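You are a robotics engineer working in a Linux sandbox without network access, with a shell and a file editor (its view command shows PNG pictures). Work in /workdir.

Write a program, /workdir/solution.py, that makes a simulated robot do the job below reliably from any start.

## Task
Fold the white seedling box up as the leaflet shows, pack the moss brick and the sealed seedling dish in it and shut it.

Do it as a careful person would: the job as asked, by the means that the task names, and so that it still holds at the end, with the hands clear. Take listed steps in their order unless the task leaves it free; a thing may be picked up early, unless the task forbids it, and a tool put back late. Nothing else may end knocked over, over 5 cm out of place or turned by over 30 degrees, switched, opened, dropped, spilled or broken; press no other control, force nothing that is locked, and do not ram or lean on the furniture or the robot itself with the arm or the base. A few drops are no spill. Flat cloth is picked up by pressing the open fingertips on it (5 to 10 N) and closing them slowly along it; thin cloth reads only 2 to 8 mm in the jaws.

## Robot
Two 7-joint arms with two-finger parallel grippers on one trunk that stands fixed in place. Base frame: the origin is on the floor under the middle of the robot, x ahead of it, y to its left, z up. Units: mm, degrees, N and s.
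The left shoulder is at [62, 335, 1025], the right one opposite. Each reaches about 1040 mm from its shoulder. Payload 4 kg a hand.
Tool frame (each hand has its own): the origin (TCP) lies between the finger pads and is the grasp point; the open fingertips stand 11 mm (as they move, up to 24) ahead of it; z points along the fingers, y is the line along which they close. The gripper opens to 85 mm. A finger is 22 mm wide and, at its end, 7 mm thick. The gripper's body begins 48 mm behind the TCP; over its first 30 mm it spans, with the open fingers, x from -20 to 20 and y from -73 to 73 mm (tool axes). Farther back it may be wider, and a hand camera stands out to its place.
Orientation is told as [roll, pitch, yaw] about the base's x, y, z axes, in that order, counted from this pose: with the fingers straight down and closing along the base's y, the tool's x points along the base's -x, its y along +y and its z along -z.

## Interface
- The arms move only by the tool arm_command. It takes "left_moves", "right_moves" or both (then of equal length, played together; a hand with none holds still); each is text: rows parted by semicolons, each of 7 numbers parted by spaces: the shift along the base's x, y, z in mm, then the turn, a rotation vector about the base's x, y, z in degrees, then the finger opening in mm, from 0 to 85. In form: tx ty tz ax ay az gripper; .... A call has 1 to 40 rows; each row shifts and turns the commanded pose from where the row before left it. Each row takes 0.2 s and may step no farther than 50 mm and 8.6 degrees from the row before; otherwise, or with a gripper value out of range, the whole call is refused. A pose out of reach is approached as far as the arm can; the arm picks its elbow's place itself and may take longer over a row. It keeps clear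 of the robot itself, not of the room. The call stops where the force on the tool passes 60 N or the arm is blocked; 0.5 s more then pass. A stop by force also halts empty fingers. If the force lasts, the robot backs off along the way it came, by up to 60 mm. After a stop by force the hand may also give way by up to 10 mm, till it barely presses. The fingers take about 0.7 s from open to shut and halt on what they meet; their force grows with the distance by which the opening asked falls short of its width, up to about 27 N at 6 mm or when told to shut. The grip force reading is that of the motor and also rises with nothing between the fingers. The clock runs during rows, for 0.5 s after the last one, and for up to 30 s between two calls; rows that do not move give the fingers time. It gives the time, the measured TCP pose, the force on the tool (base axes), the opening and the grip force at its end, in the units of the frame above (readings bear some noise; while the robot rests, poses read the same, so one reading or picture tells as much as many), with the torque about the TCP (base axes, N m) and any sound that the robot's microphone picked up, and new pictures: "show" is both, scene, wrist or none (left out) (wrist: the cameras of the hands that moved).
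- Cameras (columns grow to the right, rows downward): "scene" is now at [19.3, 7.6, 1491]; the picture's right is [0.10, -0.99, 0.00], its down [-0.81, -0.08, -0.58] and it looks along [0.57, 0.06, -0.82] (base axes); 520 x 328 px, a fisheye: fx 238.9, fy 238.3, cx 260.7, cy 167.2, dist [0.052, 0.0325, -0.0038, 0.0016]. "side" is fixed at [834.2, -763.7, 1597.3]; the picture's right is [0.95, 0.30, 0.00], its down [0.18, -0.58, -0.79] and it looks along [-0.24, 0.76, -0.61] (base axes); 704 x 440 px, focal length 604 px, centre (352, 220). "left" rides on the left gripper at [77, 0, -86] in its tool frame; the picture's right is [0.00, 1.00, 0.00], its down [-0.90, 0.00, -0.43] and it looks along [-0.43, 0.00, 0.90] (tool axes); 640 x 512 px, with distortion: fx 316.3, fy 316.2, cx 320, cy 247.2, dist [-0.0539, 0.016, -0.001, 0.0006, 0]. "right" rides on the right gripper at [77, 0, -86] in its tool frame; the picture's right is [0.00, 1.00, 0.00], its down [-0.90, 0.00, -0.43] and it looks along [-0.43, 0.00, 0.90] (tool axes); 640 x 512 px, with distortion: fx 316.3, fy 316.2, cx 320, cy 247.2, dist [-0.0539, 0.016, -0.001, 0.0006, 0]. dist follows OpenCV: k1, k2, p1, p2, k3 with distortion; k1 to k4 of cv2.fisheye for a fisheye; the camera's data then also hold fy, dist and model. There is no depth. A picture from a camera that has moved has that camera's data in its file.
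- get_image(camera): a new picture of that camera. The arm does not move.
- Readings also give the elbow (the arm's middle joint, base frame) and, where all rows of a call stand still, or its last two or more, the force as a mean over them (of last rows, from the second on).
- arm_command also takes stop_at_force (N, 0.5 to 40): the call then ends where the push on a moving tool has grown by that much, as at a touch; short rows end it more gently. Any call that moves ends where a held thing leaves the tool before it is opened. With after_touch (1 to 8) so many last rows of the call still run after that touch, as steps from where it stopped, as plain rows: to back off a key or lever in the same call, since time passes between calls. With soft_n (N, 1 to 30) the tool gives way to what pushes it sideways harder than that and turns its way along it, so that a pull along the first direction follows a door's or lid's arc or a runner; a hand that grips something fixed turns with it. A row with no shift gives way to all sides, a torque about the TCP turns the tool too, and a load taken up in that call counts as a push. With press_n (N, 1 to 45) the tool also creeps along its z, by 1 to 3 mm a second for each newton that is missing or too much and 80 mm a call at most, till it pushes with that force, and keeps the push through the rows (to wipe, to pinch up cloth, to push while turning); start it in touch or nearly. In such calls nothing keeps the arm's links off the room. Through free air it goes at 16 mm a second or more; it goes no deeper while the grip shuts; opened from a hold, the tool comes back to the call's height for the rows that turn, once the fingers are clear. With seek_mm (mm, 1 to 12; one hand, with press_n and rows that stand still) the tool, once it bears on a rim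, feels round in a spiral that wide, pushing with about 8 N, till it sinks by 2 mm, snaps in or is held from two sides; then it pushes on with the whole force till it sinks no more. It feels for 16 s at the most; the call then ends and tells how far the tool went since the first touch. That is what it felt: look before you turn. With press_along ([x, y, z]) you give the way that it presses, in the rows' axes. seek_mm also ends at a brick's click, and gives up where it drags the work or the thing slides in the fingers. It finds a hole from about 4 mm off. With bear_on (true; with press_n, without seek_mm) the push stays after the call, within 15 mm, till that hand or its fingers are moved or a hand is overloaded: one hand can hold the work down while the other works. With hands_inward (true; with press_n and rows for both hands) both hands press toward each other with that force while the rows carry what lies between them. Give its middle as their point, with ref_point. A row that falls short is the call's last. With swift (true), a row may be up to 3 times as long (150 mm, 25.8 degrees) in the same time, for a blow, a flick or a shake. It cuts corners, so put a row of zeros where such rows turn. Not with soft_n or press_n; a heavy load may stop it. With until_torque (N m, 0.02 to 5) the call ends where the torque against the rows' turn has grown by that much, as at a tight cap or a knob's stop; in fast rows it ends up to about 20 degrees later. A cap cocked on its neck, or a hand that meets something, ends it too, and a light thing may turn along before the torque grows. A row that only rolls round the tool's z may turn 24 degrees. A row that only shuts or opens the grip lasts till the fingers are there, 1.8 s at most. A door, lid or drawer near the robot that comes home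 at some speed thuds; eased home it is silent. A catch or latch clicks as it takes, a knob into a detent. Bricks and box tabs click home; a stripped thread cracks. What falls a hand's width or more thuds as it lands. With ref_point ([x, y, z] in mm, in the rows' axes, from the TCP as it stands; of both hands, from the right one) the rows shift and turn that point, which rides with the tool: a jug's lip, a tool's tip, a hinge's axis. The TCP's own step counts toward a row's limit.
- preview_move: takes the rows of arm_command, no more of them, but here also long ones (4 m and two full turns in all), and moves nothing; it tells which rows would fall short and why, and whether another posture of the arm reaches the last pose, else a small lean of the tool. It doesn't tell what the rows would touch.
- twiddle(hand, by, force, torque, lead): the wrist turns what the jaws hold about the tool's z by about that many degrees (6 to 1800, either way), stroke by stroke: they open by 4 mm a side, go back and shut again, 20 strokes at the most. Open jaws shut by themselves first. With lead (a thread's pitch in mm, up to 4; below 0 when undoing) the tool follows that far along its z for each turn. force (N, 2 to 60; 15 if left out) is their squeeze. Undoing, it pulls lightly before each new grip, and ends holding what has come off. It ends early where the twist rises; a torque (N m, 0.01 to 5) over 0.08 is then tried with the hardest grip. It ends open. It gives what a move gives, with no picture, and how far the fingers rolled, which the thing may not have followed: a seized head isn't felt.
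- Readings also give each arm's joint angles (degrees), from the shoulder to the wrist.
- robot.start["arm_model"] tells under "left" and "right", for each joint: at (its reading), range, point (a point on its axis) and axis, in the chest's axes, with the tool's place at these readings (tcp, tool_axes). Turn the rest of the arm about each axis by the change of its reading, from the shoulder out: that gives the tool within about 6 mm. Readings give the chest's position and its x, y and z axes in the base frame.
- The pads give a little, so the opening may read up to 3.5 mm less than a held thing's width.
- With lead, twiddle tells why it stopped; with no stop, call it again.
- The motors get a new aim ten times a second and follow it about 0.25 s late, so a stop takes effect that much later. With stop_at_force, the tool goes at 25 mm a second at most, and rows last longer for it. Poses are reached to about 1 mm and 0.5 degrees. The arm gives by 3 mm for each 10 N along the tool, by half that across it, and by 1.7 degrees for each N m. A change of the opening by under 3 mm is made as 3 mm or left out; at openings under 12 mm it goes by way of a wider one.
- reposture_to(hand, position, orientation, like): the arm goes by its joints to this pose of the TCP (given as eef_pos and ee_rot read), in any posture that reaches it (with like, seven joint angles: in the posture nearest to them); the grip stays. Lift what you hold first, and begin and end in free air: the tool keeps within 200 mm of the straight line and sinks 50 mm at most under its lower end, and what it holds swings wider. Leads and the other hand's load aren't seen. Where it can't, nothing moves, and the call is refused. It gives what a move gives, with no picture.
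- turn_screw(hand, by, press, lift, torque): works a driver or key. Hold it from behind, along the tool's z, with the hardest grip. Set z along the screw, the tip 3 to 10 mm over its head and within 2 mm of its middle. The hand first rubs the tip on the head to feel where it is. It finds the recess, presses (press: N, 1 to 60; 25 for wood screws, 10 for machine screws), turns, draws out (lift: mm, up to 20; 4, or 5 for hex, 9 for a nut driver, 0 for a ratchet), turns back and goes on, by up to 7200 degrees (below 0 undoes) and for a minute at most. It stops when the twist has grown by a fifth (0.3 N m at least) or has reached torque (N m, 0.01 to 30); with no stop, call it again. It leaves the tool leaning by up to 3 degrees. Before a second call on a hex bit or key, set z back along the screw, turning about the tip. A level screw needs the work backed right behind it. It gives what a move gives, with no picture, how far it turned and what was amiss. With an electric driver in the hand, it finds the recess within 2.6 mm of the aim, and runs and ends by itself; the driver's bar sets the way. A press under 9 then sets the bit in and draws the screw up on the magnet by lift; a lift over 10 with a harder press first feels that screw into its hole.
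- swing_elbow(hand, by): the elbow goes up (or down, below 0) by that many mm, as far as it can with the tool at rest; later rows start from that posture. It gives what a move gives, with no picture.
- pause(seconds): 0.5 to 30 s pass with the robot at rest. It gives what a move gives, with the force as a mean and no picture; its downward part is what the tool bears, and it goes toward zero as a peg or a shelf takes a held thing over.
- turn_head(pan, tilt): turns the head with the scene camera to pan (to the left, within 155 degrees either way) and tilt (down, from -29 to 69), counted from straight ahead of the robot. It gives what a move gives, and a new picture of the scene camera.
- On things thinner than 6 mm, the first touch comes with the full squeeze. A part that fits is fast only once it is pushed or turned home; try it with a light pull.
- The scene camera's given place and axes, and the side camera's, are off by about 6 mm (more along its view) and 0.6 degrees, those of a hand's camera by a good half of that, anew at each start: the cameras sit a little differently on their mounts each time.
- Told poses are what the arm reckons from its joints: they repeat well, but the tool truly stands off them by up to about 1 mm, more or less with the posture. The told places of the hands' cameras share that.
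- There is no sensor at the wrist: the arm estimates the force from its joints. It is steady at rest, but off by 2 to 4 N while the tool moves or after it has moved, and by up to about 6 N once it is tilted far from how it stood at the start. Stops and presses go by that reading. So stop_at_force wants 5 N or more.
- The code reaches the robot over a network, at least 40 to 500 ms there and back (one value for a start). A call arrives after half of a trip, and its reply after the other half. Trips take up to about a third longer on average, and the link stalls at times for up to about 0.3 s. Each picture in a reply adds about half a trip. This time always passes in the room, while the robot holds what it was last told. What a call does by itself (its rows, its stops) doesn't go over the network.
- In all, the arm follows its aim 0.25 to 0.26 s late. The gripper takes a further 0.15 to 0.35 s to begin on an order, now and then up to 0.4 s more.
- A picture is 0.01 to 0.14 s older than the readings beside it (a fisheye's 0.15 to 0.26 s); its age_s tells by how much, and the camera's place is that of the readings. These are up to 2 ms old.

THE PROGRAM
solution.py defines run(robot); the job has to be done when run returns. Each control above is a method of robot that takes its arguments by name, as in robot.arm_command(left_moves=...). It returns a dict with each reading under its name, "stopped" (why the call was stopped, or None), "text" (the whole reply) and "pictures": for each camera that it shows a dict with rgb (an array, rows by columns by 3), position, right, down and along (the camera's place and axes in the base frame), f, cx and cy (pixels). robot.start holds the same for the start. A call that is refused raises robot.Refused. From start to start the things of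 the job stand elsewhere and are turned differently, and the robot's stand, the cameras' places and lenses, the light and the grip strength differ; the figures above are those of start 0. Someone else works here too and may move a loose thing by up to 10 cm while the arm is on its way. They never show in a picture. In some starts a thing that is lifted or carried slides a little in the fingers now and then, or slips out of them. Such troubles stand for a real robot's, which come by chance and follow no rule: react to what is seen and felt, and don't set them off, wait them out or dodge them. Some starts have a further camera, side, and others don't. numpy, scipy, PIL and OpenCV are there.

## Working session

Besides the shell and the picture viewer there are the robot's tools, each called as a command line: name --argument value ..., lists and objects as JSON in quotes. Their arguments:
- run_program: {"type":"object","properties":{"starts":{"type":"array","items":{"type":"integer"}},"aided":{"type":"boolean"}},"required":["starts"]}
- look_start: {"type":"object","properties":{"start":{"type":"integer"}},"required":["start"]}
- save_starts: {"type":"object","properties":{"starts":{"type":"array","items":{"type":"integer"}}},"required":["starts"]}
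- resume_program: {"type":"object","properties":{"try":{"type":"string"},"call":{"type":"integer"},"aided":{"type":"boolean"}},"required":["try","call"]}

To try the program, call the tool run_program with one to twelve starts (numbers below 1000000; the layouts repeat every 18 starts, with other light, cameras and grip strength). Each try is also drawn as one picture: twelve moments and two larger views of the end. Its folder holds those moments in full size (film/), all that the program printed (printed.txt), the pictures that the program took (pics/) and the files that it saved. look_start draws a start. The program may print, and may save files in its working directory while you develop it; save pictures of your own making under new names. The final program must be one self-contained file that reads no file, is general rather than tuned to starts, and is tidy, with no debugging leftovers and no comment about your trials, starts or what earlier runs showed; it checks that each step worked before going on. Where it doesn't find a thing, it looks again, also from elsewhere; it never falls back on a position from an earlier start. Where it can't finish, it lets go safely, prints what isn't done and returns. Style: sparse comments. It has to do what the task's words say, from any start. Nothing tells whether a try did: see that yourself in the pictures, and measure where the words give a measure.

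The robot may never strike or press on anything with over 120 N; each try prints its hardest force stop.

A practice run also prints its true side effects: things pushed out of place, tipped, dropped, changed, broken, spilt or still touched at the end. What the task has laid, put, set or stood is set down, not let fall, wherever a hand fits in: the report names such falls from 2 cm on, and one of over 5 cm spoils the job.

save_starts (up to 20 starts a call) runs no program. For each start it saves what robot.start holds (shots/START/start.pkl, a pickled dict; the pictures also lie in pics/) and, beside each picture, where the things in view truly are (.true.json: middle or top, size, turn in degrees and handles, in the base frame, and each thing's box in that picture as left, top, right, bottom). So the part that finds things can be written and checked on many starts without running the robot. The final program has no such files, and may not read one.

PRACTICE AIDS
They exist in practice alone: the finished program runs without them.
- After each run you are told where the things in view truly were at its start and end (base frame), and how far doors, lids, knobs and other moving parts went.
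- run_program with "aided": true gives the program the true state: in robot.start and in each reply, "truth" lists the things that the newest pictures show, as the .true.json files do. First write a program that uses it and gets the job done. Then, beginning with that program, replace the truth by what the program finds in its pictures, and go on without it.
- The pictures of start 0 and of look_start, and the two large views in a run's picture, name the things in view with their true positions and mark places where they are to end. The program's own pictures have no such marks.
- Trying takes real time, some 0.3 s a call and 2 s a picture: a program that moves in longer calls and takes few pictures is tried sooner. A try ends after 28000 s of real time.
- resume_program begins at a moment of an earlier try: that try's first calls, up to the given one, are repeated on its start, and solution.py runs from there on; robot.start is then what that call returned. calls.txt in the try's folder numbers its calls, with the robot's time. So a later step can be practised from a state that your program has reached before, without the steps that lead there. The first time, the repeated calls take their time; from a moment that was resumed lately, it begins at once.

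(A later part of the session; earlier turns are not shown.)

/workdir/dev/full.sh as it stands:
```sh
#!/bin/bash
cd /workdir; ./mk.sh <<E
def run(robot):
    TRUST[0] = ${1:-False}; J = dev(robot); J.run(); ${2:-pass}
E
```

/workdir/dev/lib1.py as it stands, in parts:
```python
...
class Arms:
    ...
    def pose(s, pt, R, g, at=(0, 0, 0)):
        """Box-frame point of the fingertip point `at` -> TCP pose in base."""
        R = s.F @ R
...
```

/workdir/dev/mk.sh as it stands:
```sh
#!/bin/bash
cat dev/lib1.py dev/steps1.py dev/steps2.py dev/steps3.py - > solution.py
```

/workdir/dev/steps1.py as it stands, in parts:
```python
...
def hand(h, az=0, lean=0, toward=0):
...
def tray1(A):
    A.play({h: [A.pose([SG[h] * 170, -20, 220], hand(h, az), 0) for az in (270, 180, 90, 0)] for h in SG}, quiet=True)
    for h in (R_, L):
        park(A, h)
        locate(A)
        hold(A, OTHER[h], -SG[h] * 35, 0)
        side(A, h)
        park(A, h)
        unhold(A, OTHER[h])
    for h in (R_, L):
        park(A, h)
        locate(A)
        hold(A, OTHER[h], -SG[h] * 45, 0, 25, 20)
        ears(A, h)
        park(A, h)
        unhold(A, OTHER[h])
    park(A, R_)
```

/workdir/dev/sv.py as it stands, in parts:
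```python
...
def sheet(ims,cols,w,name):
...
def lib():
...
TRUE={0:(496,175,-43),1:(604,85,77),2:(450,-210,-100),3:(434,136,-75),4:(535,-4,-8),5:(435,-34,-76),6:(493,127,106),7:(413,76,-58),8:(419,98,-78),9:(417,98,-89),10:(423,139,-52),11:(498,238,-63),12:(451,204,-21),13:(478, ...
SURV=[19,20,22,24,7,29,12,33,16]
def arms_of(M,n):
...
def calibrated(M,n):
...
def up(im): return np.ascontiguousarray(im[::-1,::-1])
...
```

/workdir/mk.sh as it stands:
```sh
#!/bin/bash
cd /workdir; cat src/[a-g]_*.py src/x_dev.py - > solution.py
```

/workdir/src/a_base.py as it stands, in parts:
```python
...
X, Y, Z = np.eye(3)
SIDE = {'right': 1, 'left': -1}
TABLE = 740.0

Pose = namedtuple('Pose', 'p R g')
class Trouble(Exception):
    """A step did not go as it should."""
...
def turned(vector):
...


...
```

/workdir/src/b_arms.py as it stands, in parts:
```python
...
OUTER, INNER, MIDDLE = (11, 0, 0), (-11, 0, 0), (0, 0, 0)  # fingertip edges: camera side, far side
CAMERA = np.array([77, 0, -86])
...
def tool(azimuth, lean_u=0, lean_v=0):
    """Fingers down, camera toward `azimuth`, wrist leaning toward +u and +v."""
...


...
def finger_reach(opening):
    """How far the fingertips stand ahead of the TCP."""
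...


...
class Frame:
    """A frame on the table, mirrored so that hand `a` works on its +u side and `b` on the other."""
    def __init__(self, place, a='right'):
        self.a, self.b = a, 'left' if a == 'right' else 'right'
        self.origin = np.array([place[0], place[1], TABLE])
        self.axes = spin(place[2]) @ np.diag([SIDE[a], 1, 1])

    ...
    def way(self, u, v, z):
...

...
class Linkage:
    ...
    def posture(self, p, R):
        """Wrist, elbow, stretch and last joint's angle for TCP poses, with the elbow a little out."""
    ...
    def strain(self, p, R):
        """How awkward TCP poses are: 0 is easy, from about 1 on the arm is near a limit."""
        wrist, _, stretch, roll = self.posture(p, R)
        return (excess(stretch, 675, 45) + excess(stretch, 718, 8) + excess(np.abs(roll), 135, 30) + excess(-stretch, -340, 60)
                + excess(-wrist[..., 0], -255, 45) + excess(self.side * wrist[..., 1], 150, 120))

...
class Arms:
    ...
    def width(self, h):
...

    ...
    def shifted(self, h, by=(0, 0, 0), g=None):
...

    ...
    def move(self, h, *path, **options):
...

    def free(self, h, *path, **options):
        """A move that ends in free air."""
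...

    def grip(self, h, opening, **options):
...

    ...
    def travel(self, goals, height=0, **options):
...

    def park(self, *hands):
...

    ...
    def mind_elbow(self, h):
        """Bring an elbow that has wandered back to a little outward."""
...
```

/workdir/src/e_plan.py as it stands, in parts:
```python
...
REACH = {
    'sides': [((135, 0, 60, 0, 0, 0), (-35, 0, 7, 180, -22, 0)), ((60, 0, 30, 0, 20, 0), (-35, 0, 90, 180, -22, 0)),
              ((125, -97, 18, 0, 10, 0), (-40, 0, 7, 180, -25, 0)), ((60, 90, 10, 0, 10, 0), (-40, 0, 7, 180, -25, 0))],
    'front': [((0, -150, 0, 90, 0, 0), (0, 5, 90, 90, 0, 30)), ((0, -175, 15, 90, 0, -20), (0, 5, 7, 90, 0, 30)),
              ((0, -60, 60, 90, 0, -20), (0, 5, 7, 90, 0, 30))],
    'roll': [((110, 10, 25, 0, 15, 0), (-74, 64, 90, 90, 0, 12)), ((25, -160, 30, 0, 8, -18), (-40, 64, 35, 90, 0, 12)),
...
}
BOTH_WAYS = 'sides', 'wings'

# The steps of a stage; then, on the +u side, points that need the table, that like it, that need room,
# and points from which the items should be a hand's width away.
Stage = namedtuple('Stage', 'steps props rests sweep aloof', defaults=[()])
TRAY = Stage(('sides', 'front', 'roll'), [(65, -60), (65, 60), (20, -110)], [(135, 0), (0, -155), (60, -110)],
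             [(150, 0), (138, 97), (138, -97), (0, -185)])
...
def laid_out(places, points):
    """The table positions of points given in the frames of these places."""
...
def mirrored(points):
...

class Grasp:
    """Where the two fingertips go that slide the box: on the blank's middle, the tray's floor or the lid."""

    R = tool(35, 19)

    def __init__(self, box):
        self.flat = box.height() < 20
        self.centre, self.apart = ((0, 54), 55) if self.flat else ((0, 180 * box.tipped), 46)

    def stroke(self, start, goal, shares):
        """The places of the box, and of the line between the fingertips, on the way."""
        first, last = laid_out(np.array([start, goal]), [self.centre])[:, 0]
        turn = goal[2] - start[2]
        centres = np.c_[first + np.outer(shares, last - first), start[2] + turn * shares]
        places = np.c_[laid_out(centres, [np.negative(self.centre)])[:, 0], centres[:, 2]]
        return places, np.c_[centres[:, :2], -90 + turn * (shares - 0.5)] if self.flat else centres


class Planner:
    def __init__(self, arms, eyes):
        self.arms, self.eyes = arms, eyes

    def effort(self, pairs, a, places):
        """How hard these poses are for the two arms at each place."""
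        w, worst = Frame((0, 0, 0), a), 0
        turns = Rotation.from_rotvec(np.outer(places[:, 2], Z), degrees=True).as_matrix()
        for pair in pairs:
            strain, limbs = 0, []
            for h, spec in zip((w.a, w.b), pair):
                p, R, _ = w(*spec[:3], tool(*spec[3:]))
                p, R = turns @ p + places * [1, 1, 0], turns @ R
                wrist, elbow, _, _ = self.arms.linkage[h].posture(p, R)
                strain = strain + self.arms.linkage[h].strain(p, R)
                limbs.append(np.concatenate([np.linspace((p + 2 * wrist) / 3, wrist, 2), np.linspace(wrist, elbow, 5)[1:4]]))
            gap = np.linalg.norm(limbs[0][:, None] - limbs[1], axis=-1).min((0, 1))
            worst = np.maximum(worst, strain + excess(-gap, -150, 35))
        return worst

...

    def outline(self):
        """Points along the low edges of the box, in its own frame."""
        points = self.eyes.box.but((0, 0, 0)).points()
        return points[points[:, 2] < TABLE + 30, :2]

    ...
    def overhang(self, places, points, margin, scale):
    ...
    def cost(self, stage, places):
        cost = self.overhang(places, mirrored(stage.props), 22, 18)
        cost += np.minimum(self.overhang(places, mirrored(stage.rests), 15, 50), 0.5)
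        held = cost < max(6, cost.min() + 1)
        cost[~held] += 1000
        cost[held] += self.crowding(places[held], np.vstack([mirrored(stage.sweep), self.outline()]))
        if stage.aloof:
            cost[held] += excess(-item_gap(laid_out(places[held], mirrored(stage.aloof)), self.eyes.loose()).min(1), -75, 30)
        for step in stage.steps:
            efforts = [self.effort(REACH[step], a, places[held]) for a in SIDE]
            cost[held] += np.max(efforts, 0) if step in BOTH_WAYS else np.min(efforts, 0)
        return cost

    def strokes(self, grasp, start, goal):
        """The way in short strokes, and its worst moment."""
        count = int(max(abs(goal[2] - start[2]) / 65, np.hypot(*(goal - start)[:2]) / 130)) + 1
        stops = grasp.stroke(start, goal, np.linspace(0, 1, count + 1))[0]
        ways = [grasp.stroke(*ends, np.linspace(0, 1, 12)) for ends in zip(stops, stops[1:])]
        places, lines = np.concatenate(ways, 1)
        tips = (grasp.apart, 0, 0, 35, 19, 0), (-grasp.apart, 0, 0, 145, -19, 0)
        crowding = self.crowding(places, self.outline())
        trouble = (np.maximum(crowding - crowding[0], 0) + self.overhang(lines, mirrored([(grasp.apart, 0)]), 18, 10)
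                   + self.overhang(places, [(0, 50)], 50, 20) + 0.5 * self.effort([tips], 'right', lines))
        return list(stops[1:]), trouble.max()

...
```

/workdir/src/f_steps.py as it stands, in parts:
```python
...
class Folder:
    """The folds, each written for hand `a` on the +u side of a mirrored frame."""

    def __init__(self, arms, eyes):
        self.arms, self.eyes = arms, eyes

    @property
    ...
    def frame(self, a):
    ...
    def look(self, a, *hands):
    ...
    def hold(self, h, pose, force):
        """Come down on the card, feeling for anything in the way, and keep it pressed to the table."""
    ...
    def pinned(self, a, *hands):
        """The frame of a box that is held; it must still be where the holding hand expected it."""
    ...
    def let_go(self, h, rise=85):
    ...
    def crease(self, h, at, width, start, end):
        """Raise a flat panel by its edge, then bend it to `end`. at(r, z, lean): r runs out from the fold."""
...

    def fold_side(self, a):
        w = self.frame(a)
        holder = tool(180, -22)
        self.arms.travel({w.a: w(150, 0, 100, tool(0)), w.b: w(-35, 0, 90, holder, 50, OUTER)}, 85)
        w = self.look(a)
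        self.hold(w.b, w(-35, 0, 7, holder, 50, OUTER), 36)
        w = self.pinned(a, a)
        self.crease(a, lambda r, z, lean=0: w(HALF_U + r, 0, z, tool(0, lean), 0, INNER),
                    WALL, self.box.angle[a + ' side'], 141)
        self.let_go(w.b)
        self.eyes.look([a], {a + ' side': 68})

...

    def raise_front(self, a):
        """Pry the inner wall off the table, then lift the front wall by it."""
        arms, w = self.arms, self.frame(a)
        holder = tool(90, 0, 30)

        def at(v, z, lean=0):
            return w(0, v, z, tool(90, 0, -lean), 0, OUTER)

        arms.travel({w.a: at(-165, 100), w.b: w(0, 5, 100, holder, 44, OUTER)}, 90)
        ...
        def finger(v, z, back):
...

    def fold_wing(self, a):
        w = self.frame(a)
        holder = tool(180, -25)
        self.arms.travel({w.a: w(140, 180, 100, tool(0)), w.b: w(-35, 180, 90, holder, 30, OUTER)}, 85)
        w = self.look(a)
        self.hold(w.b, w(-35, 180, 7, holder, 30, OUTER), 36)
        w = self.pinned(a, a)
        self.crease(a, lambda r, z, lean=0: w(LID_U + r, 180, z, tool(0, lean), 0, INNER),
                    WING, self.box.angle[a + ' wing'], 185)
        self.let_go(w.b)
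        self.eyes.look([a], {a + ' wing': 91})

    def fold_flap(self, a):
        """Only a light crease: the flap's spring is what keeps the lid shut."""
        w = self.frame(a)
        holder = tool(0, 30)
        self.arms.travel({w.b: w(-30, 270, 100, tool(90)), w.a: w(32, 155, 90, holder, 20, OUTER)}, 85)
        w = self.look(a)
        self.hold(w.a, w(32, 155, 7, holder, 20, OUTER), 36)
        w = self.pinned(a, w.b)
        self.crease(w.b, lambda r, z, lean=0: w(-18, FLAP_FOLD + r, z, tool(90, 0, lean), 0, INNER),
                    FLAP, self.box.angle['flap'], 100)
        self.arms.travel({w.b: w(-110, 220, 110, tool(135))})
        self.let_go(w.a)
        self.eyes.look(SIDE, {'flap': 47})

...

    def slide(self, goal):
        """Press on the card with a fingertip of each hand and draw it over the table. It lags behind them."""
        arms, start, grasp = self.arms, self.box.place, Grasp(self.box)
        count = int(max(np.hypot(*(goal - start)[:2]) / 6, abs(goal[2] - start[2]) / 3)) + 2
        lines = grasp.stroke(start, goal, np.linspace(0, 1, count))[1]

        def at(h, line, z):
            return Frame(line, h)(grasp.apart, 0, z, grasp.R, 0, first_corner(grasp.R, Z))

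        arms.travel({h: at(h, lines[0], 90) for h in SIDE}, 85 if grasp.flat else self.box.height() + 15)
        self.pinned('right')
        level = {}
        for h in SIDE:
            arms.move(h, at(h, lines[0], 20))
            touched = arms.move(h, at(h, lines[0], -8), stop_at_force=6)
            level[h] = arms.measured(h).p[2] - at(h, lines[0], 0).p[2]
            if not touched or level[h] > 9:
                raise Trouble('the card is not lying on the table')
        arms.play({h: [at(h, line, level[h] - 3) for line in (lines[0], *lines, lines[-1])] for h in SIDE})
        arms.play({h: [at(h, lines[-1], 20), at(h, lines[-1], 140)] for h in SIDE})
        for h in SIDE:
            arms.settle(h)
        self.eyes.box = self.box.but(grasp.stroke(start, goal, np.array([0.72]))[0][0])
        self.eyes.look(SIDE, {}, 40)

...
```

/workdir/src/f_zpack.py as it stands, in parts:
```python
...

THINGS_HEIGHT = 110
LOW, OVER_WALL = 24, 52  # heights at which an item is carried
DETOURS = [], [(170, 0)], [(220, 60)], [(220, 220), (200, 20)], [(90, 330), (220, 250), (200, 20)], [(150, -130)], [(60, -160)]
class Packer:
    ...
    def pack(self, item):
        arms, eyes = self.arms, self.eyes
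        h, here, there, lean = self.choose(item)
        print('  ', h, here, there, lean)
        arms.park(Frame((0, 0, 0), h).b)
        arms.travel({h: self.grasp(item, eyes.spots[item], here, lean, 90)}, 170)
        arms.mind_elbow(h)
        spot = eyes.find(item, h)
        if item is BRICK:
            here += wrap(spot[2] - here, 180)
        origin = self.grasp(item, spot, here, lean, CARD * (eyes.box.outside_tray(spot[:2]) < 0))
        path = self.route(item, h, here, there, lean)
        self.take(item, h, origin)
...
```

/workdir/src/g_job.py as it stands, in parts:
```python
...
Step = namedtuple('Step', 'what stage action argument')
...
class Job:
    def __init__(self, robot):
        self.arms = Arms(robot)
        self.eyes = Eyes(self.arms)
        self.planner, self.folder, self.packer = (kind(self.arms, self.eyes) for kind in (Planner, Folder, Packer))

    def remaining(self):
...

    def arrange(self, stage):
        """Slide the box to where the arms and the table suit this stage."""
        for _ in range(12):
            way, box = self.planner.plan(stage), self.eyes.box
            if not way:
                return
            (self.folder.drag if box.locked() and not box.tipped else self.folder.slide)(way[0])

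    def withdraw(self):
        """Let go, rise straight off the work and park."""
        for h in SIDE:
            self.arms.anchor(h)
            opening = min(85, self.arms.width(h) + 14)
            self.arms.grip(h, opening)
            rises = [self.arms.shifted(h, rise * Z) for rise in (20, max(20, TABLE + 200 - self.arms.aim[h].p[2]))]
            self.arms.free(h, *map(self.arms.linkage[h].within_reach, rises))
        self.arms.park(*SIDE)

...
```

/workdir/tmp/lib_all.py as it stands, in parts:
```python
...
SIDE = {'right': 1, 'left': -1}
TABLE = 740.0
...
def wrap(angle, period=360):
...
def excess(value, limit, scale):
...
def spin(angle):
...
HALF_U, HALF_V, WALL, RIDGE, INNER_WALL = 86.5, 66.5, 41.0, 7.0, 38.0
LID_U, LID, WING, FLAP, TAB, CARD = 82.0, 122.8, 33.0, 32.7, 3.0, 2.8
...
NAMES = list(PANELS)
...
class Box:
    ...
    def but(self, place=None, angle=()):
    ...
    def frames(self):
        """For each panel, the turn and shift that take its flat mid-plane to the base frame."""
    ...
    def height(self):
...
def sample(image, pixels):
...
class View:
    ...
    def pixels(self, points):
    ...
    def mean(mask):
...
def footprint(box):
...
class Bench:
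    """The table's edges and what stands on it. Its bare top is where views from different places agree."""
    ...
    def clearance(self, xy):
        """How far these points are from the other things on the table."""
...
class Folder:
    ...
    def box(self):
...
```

View /workdir/tmp/a.png

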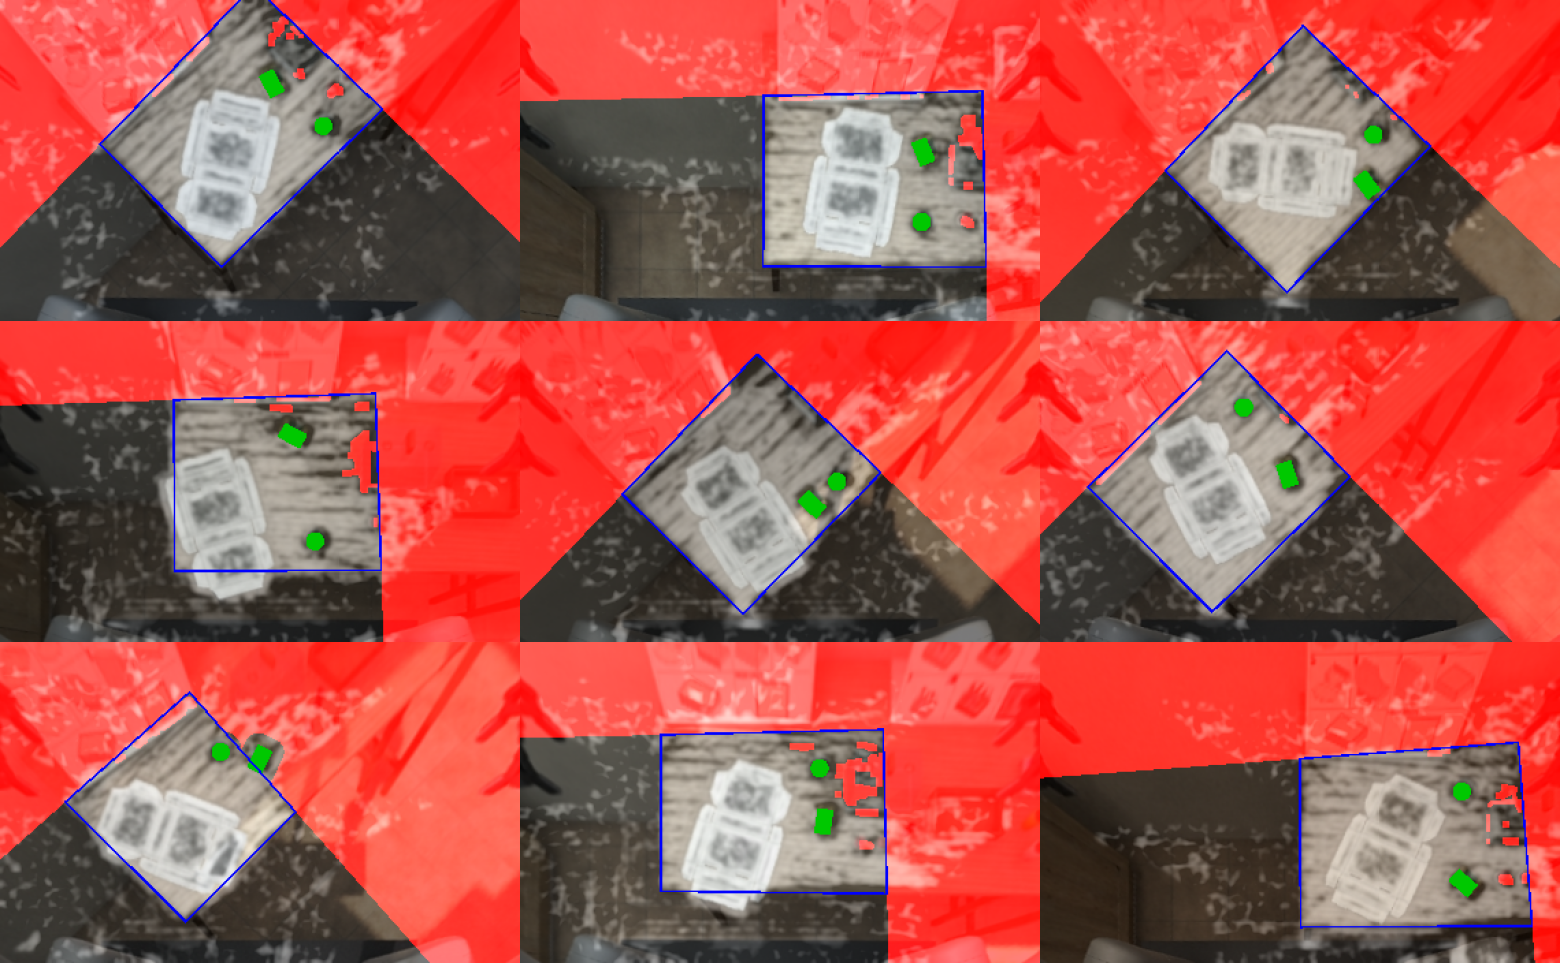

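```bash
cd /workdir; cp -r src dev/src_bak1; python3 - <<'E'
import re
s=open('src/e_plan.py').read()
a=s.index('class Grasp:'); b=s.index('class Planner:')
s=s[:a]+'''def way_between(start, goal, count=25):
    """Places on the way, turning about the middle of the blank."""
    first, last = laid_out(np.array([start, goal]), [(0, 54)])[:, 0]
    return np.array([[*laid_out(place[None], [(0, -54)])[0, 0], place[2]]
                     for place in np.linspace([*first, start[2]], [*last, goal[2]], count)])


def carried(pose, places):
    """A pose in the box's frame, at each of these places."""
    turns = Rotation.from_rotvec(np.outer(places[:, 2], Z), degrees=True).as_matrix()
    return turns @ pose.p + places * [1, 1, 0], turns @ pose.R


def handles(box):
    """Poses, in the box's frame, that pinch a raised side."""
    R, t = box.but((0, 0, 0)).frames()
    for side, s in SIDE.items():
        k, angle = NAMES.index(side + ' side'), box.angle[side + ' side']
        if angle > 45:
            tip = R[k] @ (s * (HALF_U + 26), -10, 0) + t[k] - TABLE * Z
            yield from (Frame((0, 0, 0))(*tip, tool(azimuth, s * (90 - angle) / 2)) for azimuth in (90, 270))


'''+s[b:]
s=s.replace('''        turns = Rotation.from_rotvec(np.outer(places[:, 2], Z), degrees=True).as_matrix()
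        for pair in pairs:''','''        for pair in pairs:''')
s=s.replace('''                p, R, _ = w(*spec[:3], tool(*spec[3:]))
                p, R = turns @ p + places * [1, 1, 0], turns @ R
                wrist, elbow, _, _ = self.arms.linkage[h].posture(p, R)
                strain = strain + self.arms.linkage[h].strain(p, R)
''','''                p, R = carried(w(*spec[:3], tool(*spec[3:])), places)
                wrist, elbow, _, _ = self.arms.linkage[h].posture(p, R)
                strain = strain + self.strain(h, p, R)
''')
s=s.replace('''    def effort(self''','''    def strain(self, h, p, R):
        """The arm's strain, and how near its camera comes to the other things."""
        camera = p + R @ CAMERA
        room = np.maximum(self.eyes.bench.clearance(camera[:, :2]), camera[:, 2] - TABLE - THINGS_HEIGHT)
        return self.arms.linkage[h].strain(p, R) + excess(-room, -35, 40)

    def effort(self''')
a=s.index('    def strokes(')
s=s[:a]+'''    def side_costs(self, places):
        """For each side and hand, how hard it is to fold up that side with that hand."""
        return {(side, a): self.effort(REACH['sides'], a, places + [0, 0, 180 * (side != a)])
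                + self.overhang(places, [(-35 * s, 0), (50 * s, 0)], 22, 18) + self.crowding(places, [(150 * s, 0)])
                + np.minimum(self.overhang(places, [(135 * s, 0)], 15, 50), 0.5)
                for side, s in SIDE.items() for a in SIDE}

    def first_side(self):
        costs = self.side_costs(self.eyes.box.place[None])
        return min(costs, key=lambda choice: costs[choice][0])

    def nudge(self):
        """The shift that the flat blank needs before a side can be folded, or None."""
        shifts = np.mgrid[-120:121:10, -120:121:10, 0:1].reshape(3, -1).T
        places, length = self.eyes.box.place + shifts, np.linalg.norm(shifts, axis=1)
        cost = np.min([*self.side_costs(places).values()], 0) + self.crowding(places, self.outline())
        best = np.argmin(cost + (length > 0) + length / 200)
        return shifts[best] if length[best] else None

    def stroke(self, way):
        """The strain, hand and pinch with which the box is best drawn along this way."""
        return min(((self.strain(h, *carried(pinch, way)).max(), h, pinch) for pinch in handles(self.eyes.box) for h in SIDE),
                   key=lambda option: option[0])

    def strokes(self, way):
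        """The trouble of going this way, in one stroke or in two, and the first stroke."""
        crowding, half = self.crowding(way, self.outline()), len(way) // 2
        trouble = np.max(np.maximum(crowding - crowding[0], 0) + self.overhang(way, [(0, 50)], 50, 20))
        options = []
        for parts in ([way], [way[:half + 1], way[half:]]):
            strokes = [self.stroke(part) for part in parts]
            options.append((trouble + max(stroke[0] for stroke in strokes) / 2 + 0.15 * len(parts), (*strokes[0][1:], parts[0])))
        return min(options, key=lambda option: option[0])

    def plan(self, stage):
        """The next stroke toward a place that suits this stage; None if the box lies well enough."""
        start = self.eyes.box.place
        grid = np.mgrid[280:620:10, -340:340:10, -140:-30:5].reshape(3, -1).T.astype(float)
        cost = self.cost(stage, grid) + np.hypot(*(grid - start)[:, :2].T) / 600 + np.abs(wrap(grid[:, 2] - start[2])) / 200
        best = (self.cost(stage, start[None])[0] - 0.2, None)
        for k in np.argsort(cost)[:400:8]:
            turn = wrap(grid[k, 2] - start[2])
            for goal in [np.r_[grid[k, :2], start[2] + t] for t in (turn, turn - 360 * np.sign(turn)) if abs(t) < 250]:
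                if cost[k] < best[0]:
                    trouble, stroke = self.strokes(way_between(start, goal))
                    best = min(best, (cost[k] + trouble, stroke), key=lambda option: option[0])
        return best[1]
'''
s=s.replace("BOTH_WAYS = 'sides', 'wings'\n","BOTH_WAYS = 'sides', 'wings'\nTHINGS_HEIGHT = 110\n")
open('src/e_plan.py','w').write(s)
s=open('src/f_zpack.py').read(); s=s.replace('THINGS_HEIGHT = 110\n',''); open('src/f_zpack.py','w').write(s)
s=open('src/b_arms.py').read()
s=s.replace('''excess(np.abs(roll), 135, 30) + excess(-stretch, -340, 60)
                + excess(''','''excess(np.abs(roll), 135, 30) + excess(np.abs(roll), 162, 5)
                + excess(-stretch, -340, 60) + excess(''')
open('src/b_arms.py','w').write(s)
E
cat > tmp/fs.py <<'E'
import sys,time; sys.path.insert(0,'/workdir/dev')
from sv import *
import types
M=lib(); rng=np.random.default_rng(0)
for n in SURV:
    V,b=calibrated(M,n); T=V[-1].picture['things']
    spots={i:np.r_[T[k]['centre'][:2],T[k]['yaw']] for i,k in ((M.BRICK,'moss brick'),(M.DISH,'sealed seedling dish'))}
    E=types.SimpleNamespace(box=b,bench=M.Bench(V[:1]+V[3:],b,spots),loose=lambda:spots); A=arms_of(M,n); P=M.Planner(A,E)
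    if n==19: print(A.linkage['left'].range)
    c=P.side_costs(b.place[None]); print(n,b.place.round(),{k[0][0]+k[1][0]:round(min(v[0],99),1) for k,v in c.items()},P.nudge(),end=' ')
    pl=b.place+rng.uniform(-1,1,(2000,3))*[80,80,15]; pl=pl[(P.crowding(pl,P.outline())<3)&(P.overhang(pl,[(0,54)],80,1)==0)]
    m=np.min([*P.side_costs(pl).values()],0); print('moved: >1 %.2f >2 %.2f'%((m>1).mean(),(m>2).mean()))
    if n==19:
        for k in range(18):
            p=np.array([TRUE[k]],float); E.bench.room[:]=999
            print('   ',k,TRUE[k],[round(min(99,P.effort(M.REACH['sides'],a,p+[0,0,180*(s!=a)])[0]),1) for s in M.SIDE for a in M.SIDE])
E
python3 tmp/fs.py
```

```text
[[-175.  175.]
 [-126.  126.]
 [-175.  175.]
 [   2.  145.]
 [-175.  175.]
 [-117.  117.]
 [-175.  175.]]
19 [604.  85.  77.] {'rr': 99, 'rl': np.float64(0.1), 'lr': np.float64(2.7), 'll': 99} None moved: >1 0.38 >2 0.30
    0 (496, 175, -43) [np.float64(45.9), np.float64(2.3), 99, np.float64(8.3)]
    1 (604, 85, 77) [99, np.float64(0.1), np.float64(2.7), 99]
    2 (450, -210, -100) [np.float64(1.6), 99, 99, np.float64(0.6)]
    3 (434, 136, -75) [np.float64(3.3), np.float64(6.2), 99, np.float64(3.1)]
    4 (535, -4, -8) [np.float64(4.1), np.float64(14.5), np.float64(18.5), np.float64(2.0)]
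    5 (435, -34, -76) [np.float64(6.2), np.float64(11.8), np.float64(11.8), np.float64(10.8)]
    6 (493, 127, 106) [99, np.float64(12.7), np.float64(0.2), np.float64(14.9)]
    7 (413, 76, -58) [np.float64(1.0), np.float64(4.5), np.float64(3.7), np.float64(3.3)]
    8 (419, 98, -78) [np.float64(15.1), np.float64(8.9), np.float64(34.8), np.float64(2.8)]
    9 (417, 98, -89) [np.float64(9.2), np.float64(10.6), np.float64(49.1), np.float64(7.5)]
    10 (423, 139, -52) [np.float64(1.8), np.float64(1.6), np.float64(28.5), np.float64(4.5)]
    11 (498, 238, -63) [np.float64(45.2), 99, 99, np.float64(12.1)]
    12 (451, 204, -21) [np.float64(96.2), np.float64(1.0), np.float64(15.7), np.float64(9.2)]
    13 (478, 129, -78) [np.float64(0.2), np.float64(18.2), 99, np.float64(9.5)]
    14 (516, 142, -24) [np.float64(93.3), np.float64(0.5), np.float64(3.2), np.float64(12.4)]
    15 (420, 136, -107) [np.float64(8.5), np.float64(49.9), 99, np.float64(3.4)]
    16 (383, -232, -115) [np.float64(8.4), 99, np.float64(55.1), np.float64(2.0)]
    17 (589, 48, -42) [np.float64(57.6), 99, np.float64(79.2), np.float64(8.5)]
20 [ 450. -211. -100.] {'rr': np.float64(1.7), 'rl': 99, 'lr': 99, 'll': np.float64(0.7)} None moved: >1 0.64 >2 0.50
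22 [536.  -5.  -8.] {'rr': np.float64(2.5), 'rl': np.float64(12.5), 'lr': np.float64(16.2), 'll': np.float64(1.2)} [-50  40   0] moved: >1 0.32 >2 0.29
24 [493. 127. 106.] {'rr': 99, 'rl': np.float64(12.2), 'lr': np.float64(0.2), 'll': np.float64(13.6)} None moved: >1 0.47 >2 0.36
7 [413.  76. -58.] {'rr': np.float64(1.2), 'rl': np.float64(4.7), 'lr': np.float64(3.7), 'll': np.float64(3.1)} None moved: >1 0.88 >2 0.56
29 [497. 239. -63.] {'rr': np.float64(38.4), 'rl': 99, 'lr': 99, 'll': np.float64(10.2)} [-50 -60   0] moved: >1 0.77 >2 0.63
12 [451. 205. -21.] {'rr': np.float64(94.5), 'rl': np.float64(1.0), 'lr': np.float64(16.6), 'll': np.float64(8.6)} None moved: >1 0.47 >2 0.16
33 [ 419.  136. -107.] {'rr': np.float64(10.1), 'rl': np.float64(48.2), 'lr': 99, 'll': np.float64(2.3)} [-30   0   0] moved: >1 0.57 >2 0.48
16 [ 383. -232. -115.] {'rr': np.float64(8.6), 'rl': 99, 'lr': np.float64(50.1), 'll': np.float64(2.1)} [40 50  0] moved: >1 0.89 >2 0.78
```

```bash
cd /workdir; cat > tmp/fs2.py <<'E'
import sys,time; sys.path.insert(0,'/workdir/dev')
from sv import *
M=lib(); A=arms_of(M,19)
for k in range(18):
    p=np.array([TRUE[k]],float); out=[]
    for s in M.SIDE:
      for a in M.SIDE:
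        pl=p+[0,0,180*(s!=a)]; w=M.Frame((0,0,0),a)
        def st(h,u,z,R):
            P,R=M.carried(w(u,0,z,R),pl); return A.linkage[h].strain(P,R)[0], *[round(x[0]) for x in A.linkage[h].posture(P,R)[2:]]
        c=max(st(w.a,135,60,M.tool(0)),st(w.a,60,30,M.tool(0,20)))
        hs=min((max(st(w.b,-35,z,M.spin(sw)@M.tool(180,-22)) for z in (7,90)),sw) for sw in (0,-30,30,-60,60))
        out.append((c[0]+hs[0][0],s[0]+a[0],c[1:],hs[0][1:],hs[1]))
    print(k,TRUE[k],*['%.1f %s %s %s %d |'%o for o in sorted(out)[:2]])
E
python3 tmp/fs2.py
```

```text
0 (496, 175, -43) 0.0 rl (632, -2) (589, 103) -60 | 0.1 rr (691, -84) (358, 66) 60 |
1 (604, 85, 77) 0.0 rl (597, -111) (558, 118) 60 | 0.4 lr (601, -154) (537, -133) 30 |
2 (450, -210, -100) 0.1 rr (385, -142) (537, 124) 60 | 0.2 ll (594, -147) (384, -115) 0 |
3 (434, 136, -75) 0.0 rr (545, -141) (416, -99) -30 | 0.2 rl (561, 6) (602, 70) -60 |
4 (535, -4, -8) 0.0 ll (481, 112) (608, -98) 60 | 0.0 lr (502, 96) (647, -84) 60 |
5 (435, -34, -76) 0.0 rr (457, -134) (390, 121) 30 | 0.0 lr (580, 21) (583, 48) -60 |
6 (493, 127, 106) 0.0 lr (588, -132) (471, -98) -30 | 0.1 ll (613, 13) (618, 78) -60 |
7 (413, 76, -58) 0.0 rl (606, -6) (498, 72) -60 | 0.0 rr (531, -121) (427, -96) -60 |
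8 (419, 98, -78) 0.0 rl (571, 6) (570, 63) -60 | 0.1 rr (504, -146) (416, -101) -30 |
9 (417, 98, -89) 0.1 rl (550, 10) (596, 57) -60 | 0.3 ll (385, -150) (434, 100) 60 |
10 (423, 139, -52) 0.0 rl (580, -7) (544, 82) -60 | 0.0 rr (590, -114) (409, -93) -60 |
11 (498, 238, -63) 0.0 rr (685, -117) (448, -95) -30 | 0.5 ll (393, -156) (680, -110) 0 |
12 (451, 204, -21) 0.0 rl (590, -19) (553, 119) -60 | 0.9 lr (647, 66) (530, 19) -60 |
13 (478, 129, -78) 0.0 rr (569, -139) (467, -94) -30 | 0.2 rl (593, 13) (623, 74) -60 |
14 (516, 142, -24) 0.0 rl (672, -13) (542, 123) -60 | 0.0 ll (327, 91) (618, -128) 60 |
15 (420, 136, -107) 0.0 ll (420, -122) (453, 115) 30 | 0.9 rl (483, 17) (671, 52) -60 |
16 (383, -232, -115) 0.0 ll (595, -137) (401, -71) -60 | 1.1 lr (480, -3) (647, 78) -60 |
17 (589, 48, -42) 0.2 lr (644, 63) (693, 51) -60 | 0.8 rr (715, -70) (464, 106) 30 |
```

```bash
cd /workdir; python3 - <<'E'
def sub(f,*pairs):
    s=open(f).read()
    for a,b in zip(pairs[::2],pairs[1::2]):
        assert a in s,(f,a); s=s.replace(a,b)
    open(f,'w').write(s)
open('dev/ed.py','w').write('''def sub(f,*pairs):
    f='/workdir/src/'+f; s=open(f).read()
    for a,b in zip(pairs[::2],pairs[1::2]):
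        assert s.count(a)==1,(f,s.count(a),a); s=s.replace(a,b)
    open(f,'w').write(s)
def between(f,a,b,new):
    f='/workdir/src/'+f; s=open(f).read(); i=s.index(a); j=s.index(b,i) if b else len(s)
    open(f,'w').write(s[:i]+new+s[j:])
''')
import sys; sys.path.insert(0,'dev')
from ed import *
sub('a_base.py',"SIDE = {'right': 1, 'left': -1}\n","SIDE = {'right': 1, 'left': -1}\nOTHER = {'right': 'left', 'left': 'right'}\n")
sub('b_arms.py',"a, 'left' if a == 'right' else 'right'","a, OTHER[a]","162, 5)","165, 8)")
sub('f_zpack.py',"Frame((0, 0, 0), h).b","OTHER[h]")
sub('e_plan.py',"BOTH_WAYS = 'sides', 'wings'\n","# Steps that are done on both sides, and how far the holding hand may be turned in them.\nSWINGS = {'sides': (0, -30, 30, -60, 60), 'wings': (0, -30, 30, -60)}\n")
between('e_plan.py','    def effort(','    def outline(','''    def effort(self, step, places, side, a, swing=0):
        """How hard this step is for the two arms at each place, with hand `a` on this side."""
        w, worst = Frame((0, 0, 0), side), 0
        for pair in REACH[step]:
            strain, limbs = (swing / 200) ** 2, []
            for h, spec, turn in zip((a, OTHER[a]), pair, (0, swing)):
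                p, R = carried(w(*spec[:3], spin(turn) @ tool(*spec[3:])), places)
                wrist, elbow, _, _ = self.arms.linkage[h].posture(p, R)
                strain = strain + self.strain(h, p, R)
                limbs.append(np.concatenate([np.linspace((p + 2 * wrist) / 3, wrist, 2), np.linspace(wrist, elbow, 5)[1:4]]))
            gap = np.linalg.norm(limbs[0][:, None] - limbs[1], axis=-1).min((0, 1))
            worst = np.maximum(worst, strain + excess(-gap, -150, 35))
        return worst

    def role(self, step):
        """The hand that had better be `a` in this step."""
        return min(SIDE, key=lambda a: self.effort(step, self.eyes.box.place[None], a, a)[0])

    def hands_for(self, step, side):
        """The hand that works on this side, the one that holds, and how far that one is turned."""
        options = [(a, swing) for a in SIDE for swing in SWINGS[step]]
        a, swing = min(options, key=lambda option: self.effort(step, self.eyes.box.place[None], side, *option)[0])
        return a, OTHER[a], spin(swing)

''')
sub('e_plan.py','''            efforts = [self.effort(REACH[step], a, places[held]) for a in SIDE]
            cost[held] += np.max(efforts, 0) if step in BOTH_WAYS else np.min(efforts, 0)
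''','''            efforts = np.min([[self.effort(step, places[held], a, a, swing) for a in SIDE] for swing in SWINGS.get(step, [0])], 0)
            cost[held] += efforts.max(0) if step in SWINGS else efforts.min(0)
''')
between('e_plan.py','    def side_costs(','    def nudge(','''    def side_cost(self, places, side):
        """How hard it is to fold up this side of the flat blank."""
        s = SIDE[side]
        return (np.min([self.effort('sides', places, side, a, swing) for a in SIDE for swing in SWINGS['sides']], 0)
                + self.overhang(places, [(-35 * s, 0), (50 * s, 0)], 22, 18) + self.crowding(places, [(150 * s, 0)])
                + np.minimum(self.overhang(places, [(135 * s, 0)], 15, 50), 0.5))

''')
sub('e_plan.py',"np.min([*self.side_costs(places).values()], 0)","np.min([self.side_cost(places, side) for side in SIDE], 0)")
between('f_steps.py','    def fold_side(','    def raise_front(','''    def fold_side(self, side):
        (a, b, swing), w = self.planner.hands_for('sides', side), self.frame(side)
        holder = swing @ tool(180, -22)
        self.arms.travel({a: w(150, 0, 100, tool(0)), b: w(-35, 0, 90, holder, 50, OUTER)}, 85)
        w = self.look(side)
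        self.hold(b, w(-35, 0, 7, holder, 50, OUTER), 36)
        w = self.pinned(side, a)
        self.crease(a, lambda r, z, lean=0: w(HALF_U + r, 0, z, tool(0, lean), 0, INNER),
                    WALL, self.box.angle[side + ' side'], 141)
        self.let_go(b)
        self.eyes.look(SIDE, {side + ' side': 68})

    def fold_ears(self, side):
        arms, (a, b, swing), w = self.arms, self.planner.hands_for('sides', side), self.frame(side)
        holder, R = swing @ tool(180, -25), tool(0, 10)
        arms.travel({a: w(125, 0, 100, R), b: w(-40, 0, 90, holder, 20, OUTER)}, 85)
        w = self.look(side)
        self.hold(b, w(-40, 0, 7, holder, 20, OUTER), 36)
        w = self.pinned(side, a)
        for end, name in ((-1, side + ' front ear'), (1, side + ' back ear')):
            if self.box.angle[name] > 84:
                continue
            sweep = [(125, 97, 18), (90, 97, 14), (65, 90, 10), (50, 65, 9), (50, 42, 9), (58, 26, 9),
                     (67, 18, 9), (73, 16, 9), (73, 16, 9), (48, 14, 12), (44, 14, 30), (44, 14, 80)]
            arms.free(a, w(125, end * 97, 80, R), *[w(u, end * v, z, R) for u, v, z in sweep])
        arms.move(a, w(110, 0, 100, R))
        self.let_go(b)
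        self.eyes.look(SIDE, {side + ' side': 57, side + ' front ear': 87, side + ' back ear': 87})

''')
between('f_steps.py','    def fold_wing(','    def fold_flap(','''    def fold_wing(self, side):
        (a, b, swing), w = self.planner.hands_for('wings', side), self.frame(side)
        holder = swing @ tool(180, -25)
        self.arms.travel({a: w(140, 180, 100, tool(0)), b: w(-35, 180, 90, holder, 30, OUTER)}, 85)
        w = self.look(side)
        self.hold(b, w(-35, 180, 7, holder, 30, OUTER), 36)
        w = self.pinned(side, a)
        self.crease(a, lambda r, z, lean=0: w(LID_U + r, 180, z, tool(0, lean), 0, INNER),
                    WING, self.box.angle[side + ' wing'], 185)
        self.let_go(b)
        self.eyes.look(SIDE, {side + ' wing': 91})

''')
between('f_steps.py','    def slide(',None,'''    def slide(self, shift):
        """Press a fingertip on the flat blank and draw it over the table. It lags behind the finger."""
        arms, start = self.arms, self.box.place
        h = 'left' if start[1] > 0 else 'right'

        def on_floor(z):
            return Pose(np.r_[laid_out(self.box.place[None], [(0, 54)])[0, 0], TABLE + finger_reach(0) + z], tool(-30 * SIDE[h]), 0)

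        arms.park(OTHER[h])
        arms.travel({h: on_floor(90)}, 85)
        self.look(h, h)
        self.hold(h, on_floor(5), 15)
        arms.move(h, arms.shifted(h, shift), step=6, press_n=15)
        arms.free(h, arms.shifted(h, 140 * Z))
        self.eyes.box = self.box.but(self.box.place + 0.85 * shift)
        self.eyes.look([h], {}, 30)

    def drag(self, h, pinch, way):
        """Take the box by a raised side and draw it over the table."""
        arms = self.arms

        def on_side(place, out, g):
            p, R = (part[0] for part in carried(pinch, place[None]))
            return Pose(p - out * R[:, 2], R, g)

        arms.park(OTHER[h])
        arms.travel({h: on_side(self.box.place, 85, 30)}, max(85, self.box.height() + 15))
        arms.mind_elbow(h)
        self.pinned(h, h)
        arms.move(h, on_side(self.box.place, 30, 30))
        if arms.move(h, on_side(self.box.place, 0, 30), stop_at_force=8):
            raise Trouble('a finger has come down on something')
        arms.grip(h, 0)
        if arms.width(h) < 0.8:
            raise Trouble('the side wall is not between the fingers')
        arms.move(h, *[on_side(place, 0, 0) for place in way], step=20)
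        arms.grip(h, 30)
        arms.free(h, on_side(way[-1], 30, 30), on_side(way[-1], 85, 30))
        self.eyes.box = self.box.but(way[-1])
        self.look(h, h)
''')
sub('f_steps.py','''    def __init__(self, arms, eyes):
        self.arms, self.eyes = arms, eyes
''','''    def __init__(self, arms, eyes, planner):
        self.arms, self.eyes, self.planner = arms, eyes, planner
''')
sub('g_job.py',"        self.planner, self.folder, self.packer = (kind(self.arms, self.eyes) for kind in (Planner, Folder, Packer))\n",
"        self.planner, self.packer = Planner(self.arms, self.eyes), Packer(self.arms, self.eyes)\n        self.folder = Folder(self.arms, self.eyes, self.planner)\n",
"""            for h in SIDE:
                if angle[h + ' side'] < 45:
                    yield Step('fold up the %s side' % h, TRAY, folder.fold_side, h)
""","""            flat = [h for h in SIDE if angle[h + ' side'] < 45]
            for h in sorted(flat, key=lambda h: self.planner.side_cost(box.place[None], h)[0]):
                yield Step('fold up the %s side' % h, BLANK if len(flat) == 2 else TRAY, folder.fold_side, h)
""")
between('g_job.py','    def arrange(','    def withdraw(','''    def arrange(self, stage):
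        """Move the box to where the arms and the table suit this stage."""
        for _ in range(5):
            if stage is BLANK and (shift := self.planner.nudge()) is not None:
                self.folder.slide(shift)
            elif stage is not BLANK and (stroke := self.planner.plan(stage)):
                self.folder.drag(*stroke)
            else:
                return

''')
sub('e_plan.py',"TRAY = Stage(","BLANK = Stage(('sides',), [(35, 0)], [(135, 0)], [(150, 0)])\nTRAY = Stage(")
sub('e_plan.py',"""        s = SIDE[side]
        return (np.min([self.effort('sides', places, side, a, swing) for a in SIDE for swing in SWINGS['sides']], 0)
                + self.overhang(places, [(-35 * s, 0), (50 * s, 0)], 22, 18) + self.crowding(places, [(150 * s, 0)])
                + np.minimum(self.overhang(places, [(135 * s, 0)], 15, 50), 0.5))
""","""        facing = places + [0, 0, 180 * (side == 'left')]
        return (np.min([self.effort('sides', places, side, a, swing) for a in SIDE for swing in SWINGS['sides']], 0)
                + self.overhang(places, mirrored(BLANK.props), 30, 18) + self.crowding(facing, BLANK.sweep)
                + np.minimum(self.overhang(facing, BLANK.rests, 15, 50), 0.5))
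""")
E
cat > tmp/fs.py <<'E'
import sys,time; sys.path.insert(0,'/workdir/dev')
from sv import *
import types
M=lib(); rng=np.random.default_rng(0); ims=[]
TR={'left side':89,'right side':89,'front':89,'top':90,'inner':89,'left front ear':89,'right front ear':89,'left back ear':88,'right back ear':88}
for n in SURV:
    V,b=calibrated(M,n); T=V[-1].picture['things']
    spots={i:np.r_[T[k]['centre'][:2],T[k]['yaw']] for i,k in ((M.BRICK,'moss brick'),(M.DISH,'sealed seedling dish'))}
    E=types.SimpleNamespace(box=b,bench=M.Bench(V[:1]+V[3:],b,spots),loose=lambda:spots); A=arms_of(M,n); P=M.Planner(A,E)
    c={s:P.side_cost(b.place[None],s)[0] for s in M.SIDE}; s=min(c,key=c.get); out='%d %s %.1f %s %s '%(n,s[0],c[s],P.hands_for('sides',s)[0][0],P.nudge())
    pl=b.place+rng.uniform(-1,1,(2000,3))*[80,80,15]; pl=pl[(P.crowding(pl,P.outline())<3)&(P.overhang(pl,[(0,54)],80,1)==0)]
    m=np.min([P.side_cost(pl,s) for s in M.SIDE],0); out+='moved>1 %.2f '%((m>1).mean()); t0=time.time()
    im=cv2.resize(np.clip(M.sample(V[0].rgb,V[0].pixels(M.MAP))*.8,0,255).astype(np.uint8),None,fx=2,fy=2,interpolation=cv2.INTER_CUBIC)
    for st,ang,col in ((M.TRAY,{s+' side':69},(255,0,0)),(M.LID_FOLDS,TR,(0,200,0)),(M.CLOSING,{'back':37,'flap':47,'left wing':91,'right wing':91},(0,0,255))):
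        E.box=E.box.but(angle=ang); c0=P.cost(st,E.box.place[None])[0]; ss=''
        for _ in range(5):
            k=P.plan(st)
            if not k: break
            ss+='%s%.1f,%.1f '%(k[0][0],P.stroke(k[2])[0],P.strokes(k[2])[0]); E.box=E.box.but(k[2][-1])
        pl=E.box.place[None]
        out+='\n     %.1f>%.1f %s %s '%(min(c0,99),P.cost(st,pl)[0],ss,pl[0].round())+' '.join('%.1f%s'%(P.effort(s,pl,P.role(s),P.role(s))[0],P.role(s)[0]) for s in st.steps if s not in M.SWINGS)
        cs_,_=cv2.findContours(cv2.resize(M.footprint(E.box).astype(np.uint8),None,fx=2,fy=2,interpolation=0),cv2.RETR_LIST,cv2.CHAIN_APPROX_NONE); cv2.drawContours(im,cs_,-1,col,1)
    print(out,'%.1fs'%(time.time()-t0))
    ims.append(up(im)[100:,120:-80])
sheet(ims,3,440,'a.png')
E
python3 tmp/fs.py
```

```text
19 r 0.2 l None moved>1 0.20 
     99.0>0.7 l1.2,0.8  [530. 130. -85.] 0.1r 0.3r
     99.0>0.2 r0.0,0.1  [430.  90. -75.] 0.1r 0.0r
     4.9>0.0 r0.0,0.1  [430.  90. -50.] 0.0r 14.7s
20 l 0.7 l None moved>1 0.38 
     7.3>0.9 r0.0,0.3  [ 500. -210.  -35.] 0.4r 0.4r
     1.1>0.3 r0.0,0.1  [ 470. -260.  -35.] 0.2r 0.0r
     0.5>0.0 r0.0,0.1  [ 500. -210.  -35.] 0.0r 17.8s
22 l 0.0 l [ 0 20  0] moved>1 0.00 
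     16.8>2.0 r0.0,0.2  [520.  20. -35.] 0.1r 1.0r
     99.0>0.6 r0.0,0.1  [420.  30. -75.] 0.3r 0.0r
     4.0>0.0 r0.0,0.1  [430.  30. -50.] 0.0r 21.9s
24 l 0.1 r None moved>1 0.22 
     99.0>1.2 l0.0,0.2  [520. 120. -85.] 0.3r 0.3r
     99.0>0.3 r0.0,0.1  [430.  80. -75.] 0.2r 0.0r
     5.3>0.0 r0.0,0.1  [430.  80. -50.] 0.0r 22.6s
7 r 0.3 r None moved>1 0.12 
     10.0>1.1 r0.0,0.5  [530.  80. -85.] 0.1r 0.3r
     99.0>0.2 r0.0,0.1  [430.  90. -75.] 0.1r 0.0r
     5.0>0.0 r0.0,0.1  [430.  90. -50.] 0.0r 21.4s
29 r 1.7 l [-60 -60   0] moved>1 0.51 
     50.4>2.3 r0.0,0.1  [490. 220. -80.] 1.2r 0.6r
     87.6>0.9 r0.0,0.2  [430. 170. -80.] 0.1r 0.0r
     5.2>0.0 r0.0,0.1  [430. 170. -50.] 0.0r 16.4s
12 r 0.1 l None moved>1 0.00 
     99.0>3.2 l0.0,0.2  [490. 110. -45.] 0.0r 0.8r
     99.0>0.9 r0.0,0.2  [410. 120. -65.] 0.2r 0.0r
     4.0>0.0 r0.0,0.1  [430. 130. -50.] 0.0r 14.2s
33 l 0.1 l None moved>1 0.20 
     17.7>1.3 l0.0,0.2  [ 530.  180. -140.] 0.7l 0.3l
     23.2>0.2 r0.0,0.2  [430.  90. -75.] 0.1r 0.0r
     5.2>0.0 r0.0,0.1  [430.  90. -50.] 0.0r 29.5s
16 l 0.2 l None moved>1 0.29 
     21.7>1.8 l0.1,0.2  [ 470. -270.  -35.] 0.4r 0.8r
     0.5>0.5  [ 470. -270.  -35.] 0.2r 0.0r
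     0.8>0.0 r0.0,0.1  [ 500. -210.  -35.] 0.0r 14.9s
```

```bash
cd /workdir; echo 'def run(robot): dev(robot).run()' | ./mk.sh; timeout 900 python3 dev/mock.py 19 29 2>&1 | tail -50; dev/full.sh
```

```text
== 19
1 fold_side r
20 fold_side l
30 fold_ears r
38 fold_ears l
46 raise_front r
67 roll_front r
107 raise_back r
113 fold_wing r
123 fold_wing l
133 fold_flap r
144 set_tray_down r
156 pack 
   right 29.0 130.0 -20
166 pack 
   right -45.0 -50.0 0
176 shut_lid r
The box is folded, packed and shut.
25s cpu
== 29
11 fold_side r
31 fold_side l
41 fold_ears r
49 fold_ears l
57 raise_front r
78 roll_front r
120 raise_back r
126 fold_wing r
  mock: right stretch 727 roll -125 [620. 131. 765.]
136 fold_wing l
146 fold_flap r
157 set_tray_down r
171 pack 
   left 18.0 -50.0 0
183 pack 
   left -40.0 -50.0 -20
195 shut_lid r
The box is folded, packed and shut.
27s cpu
```

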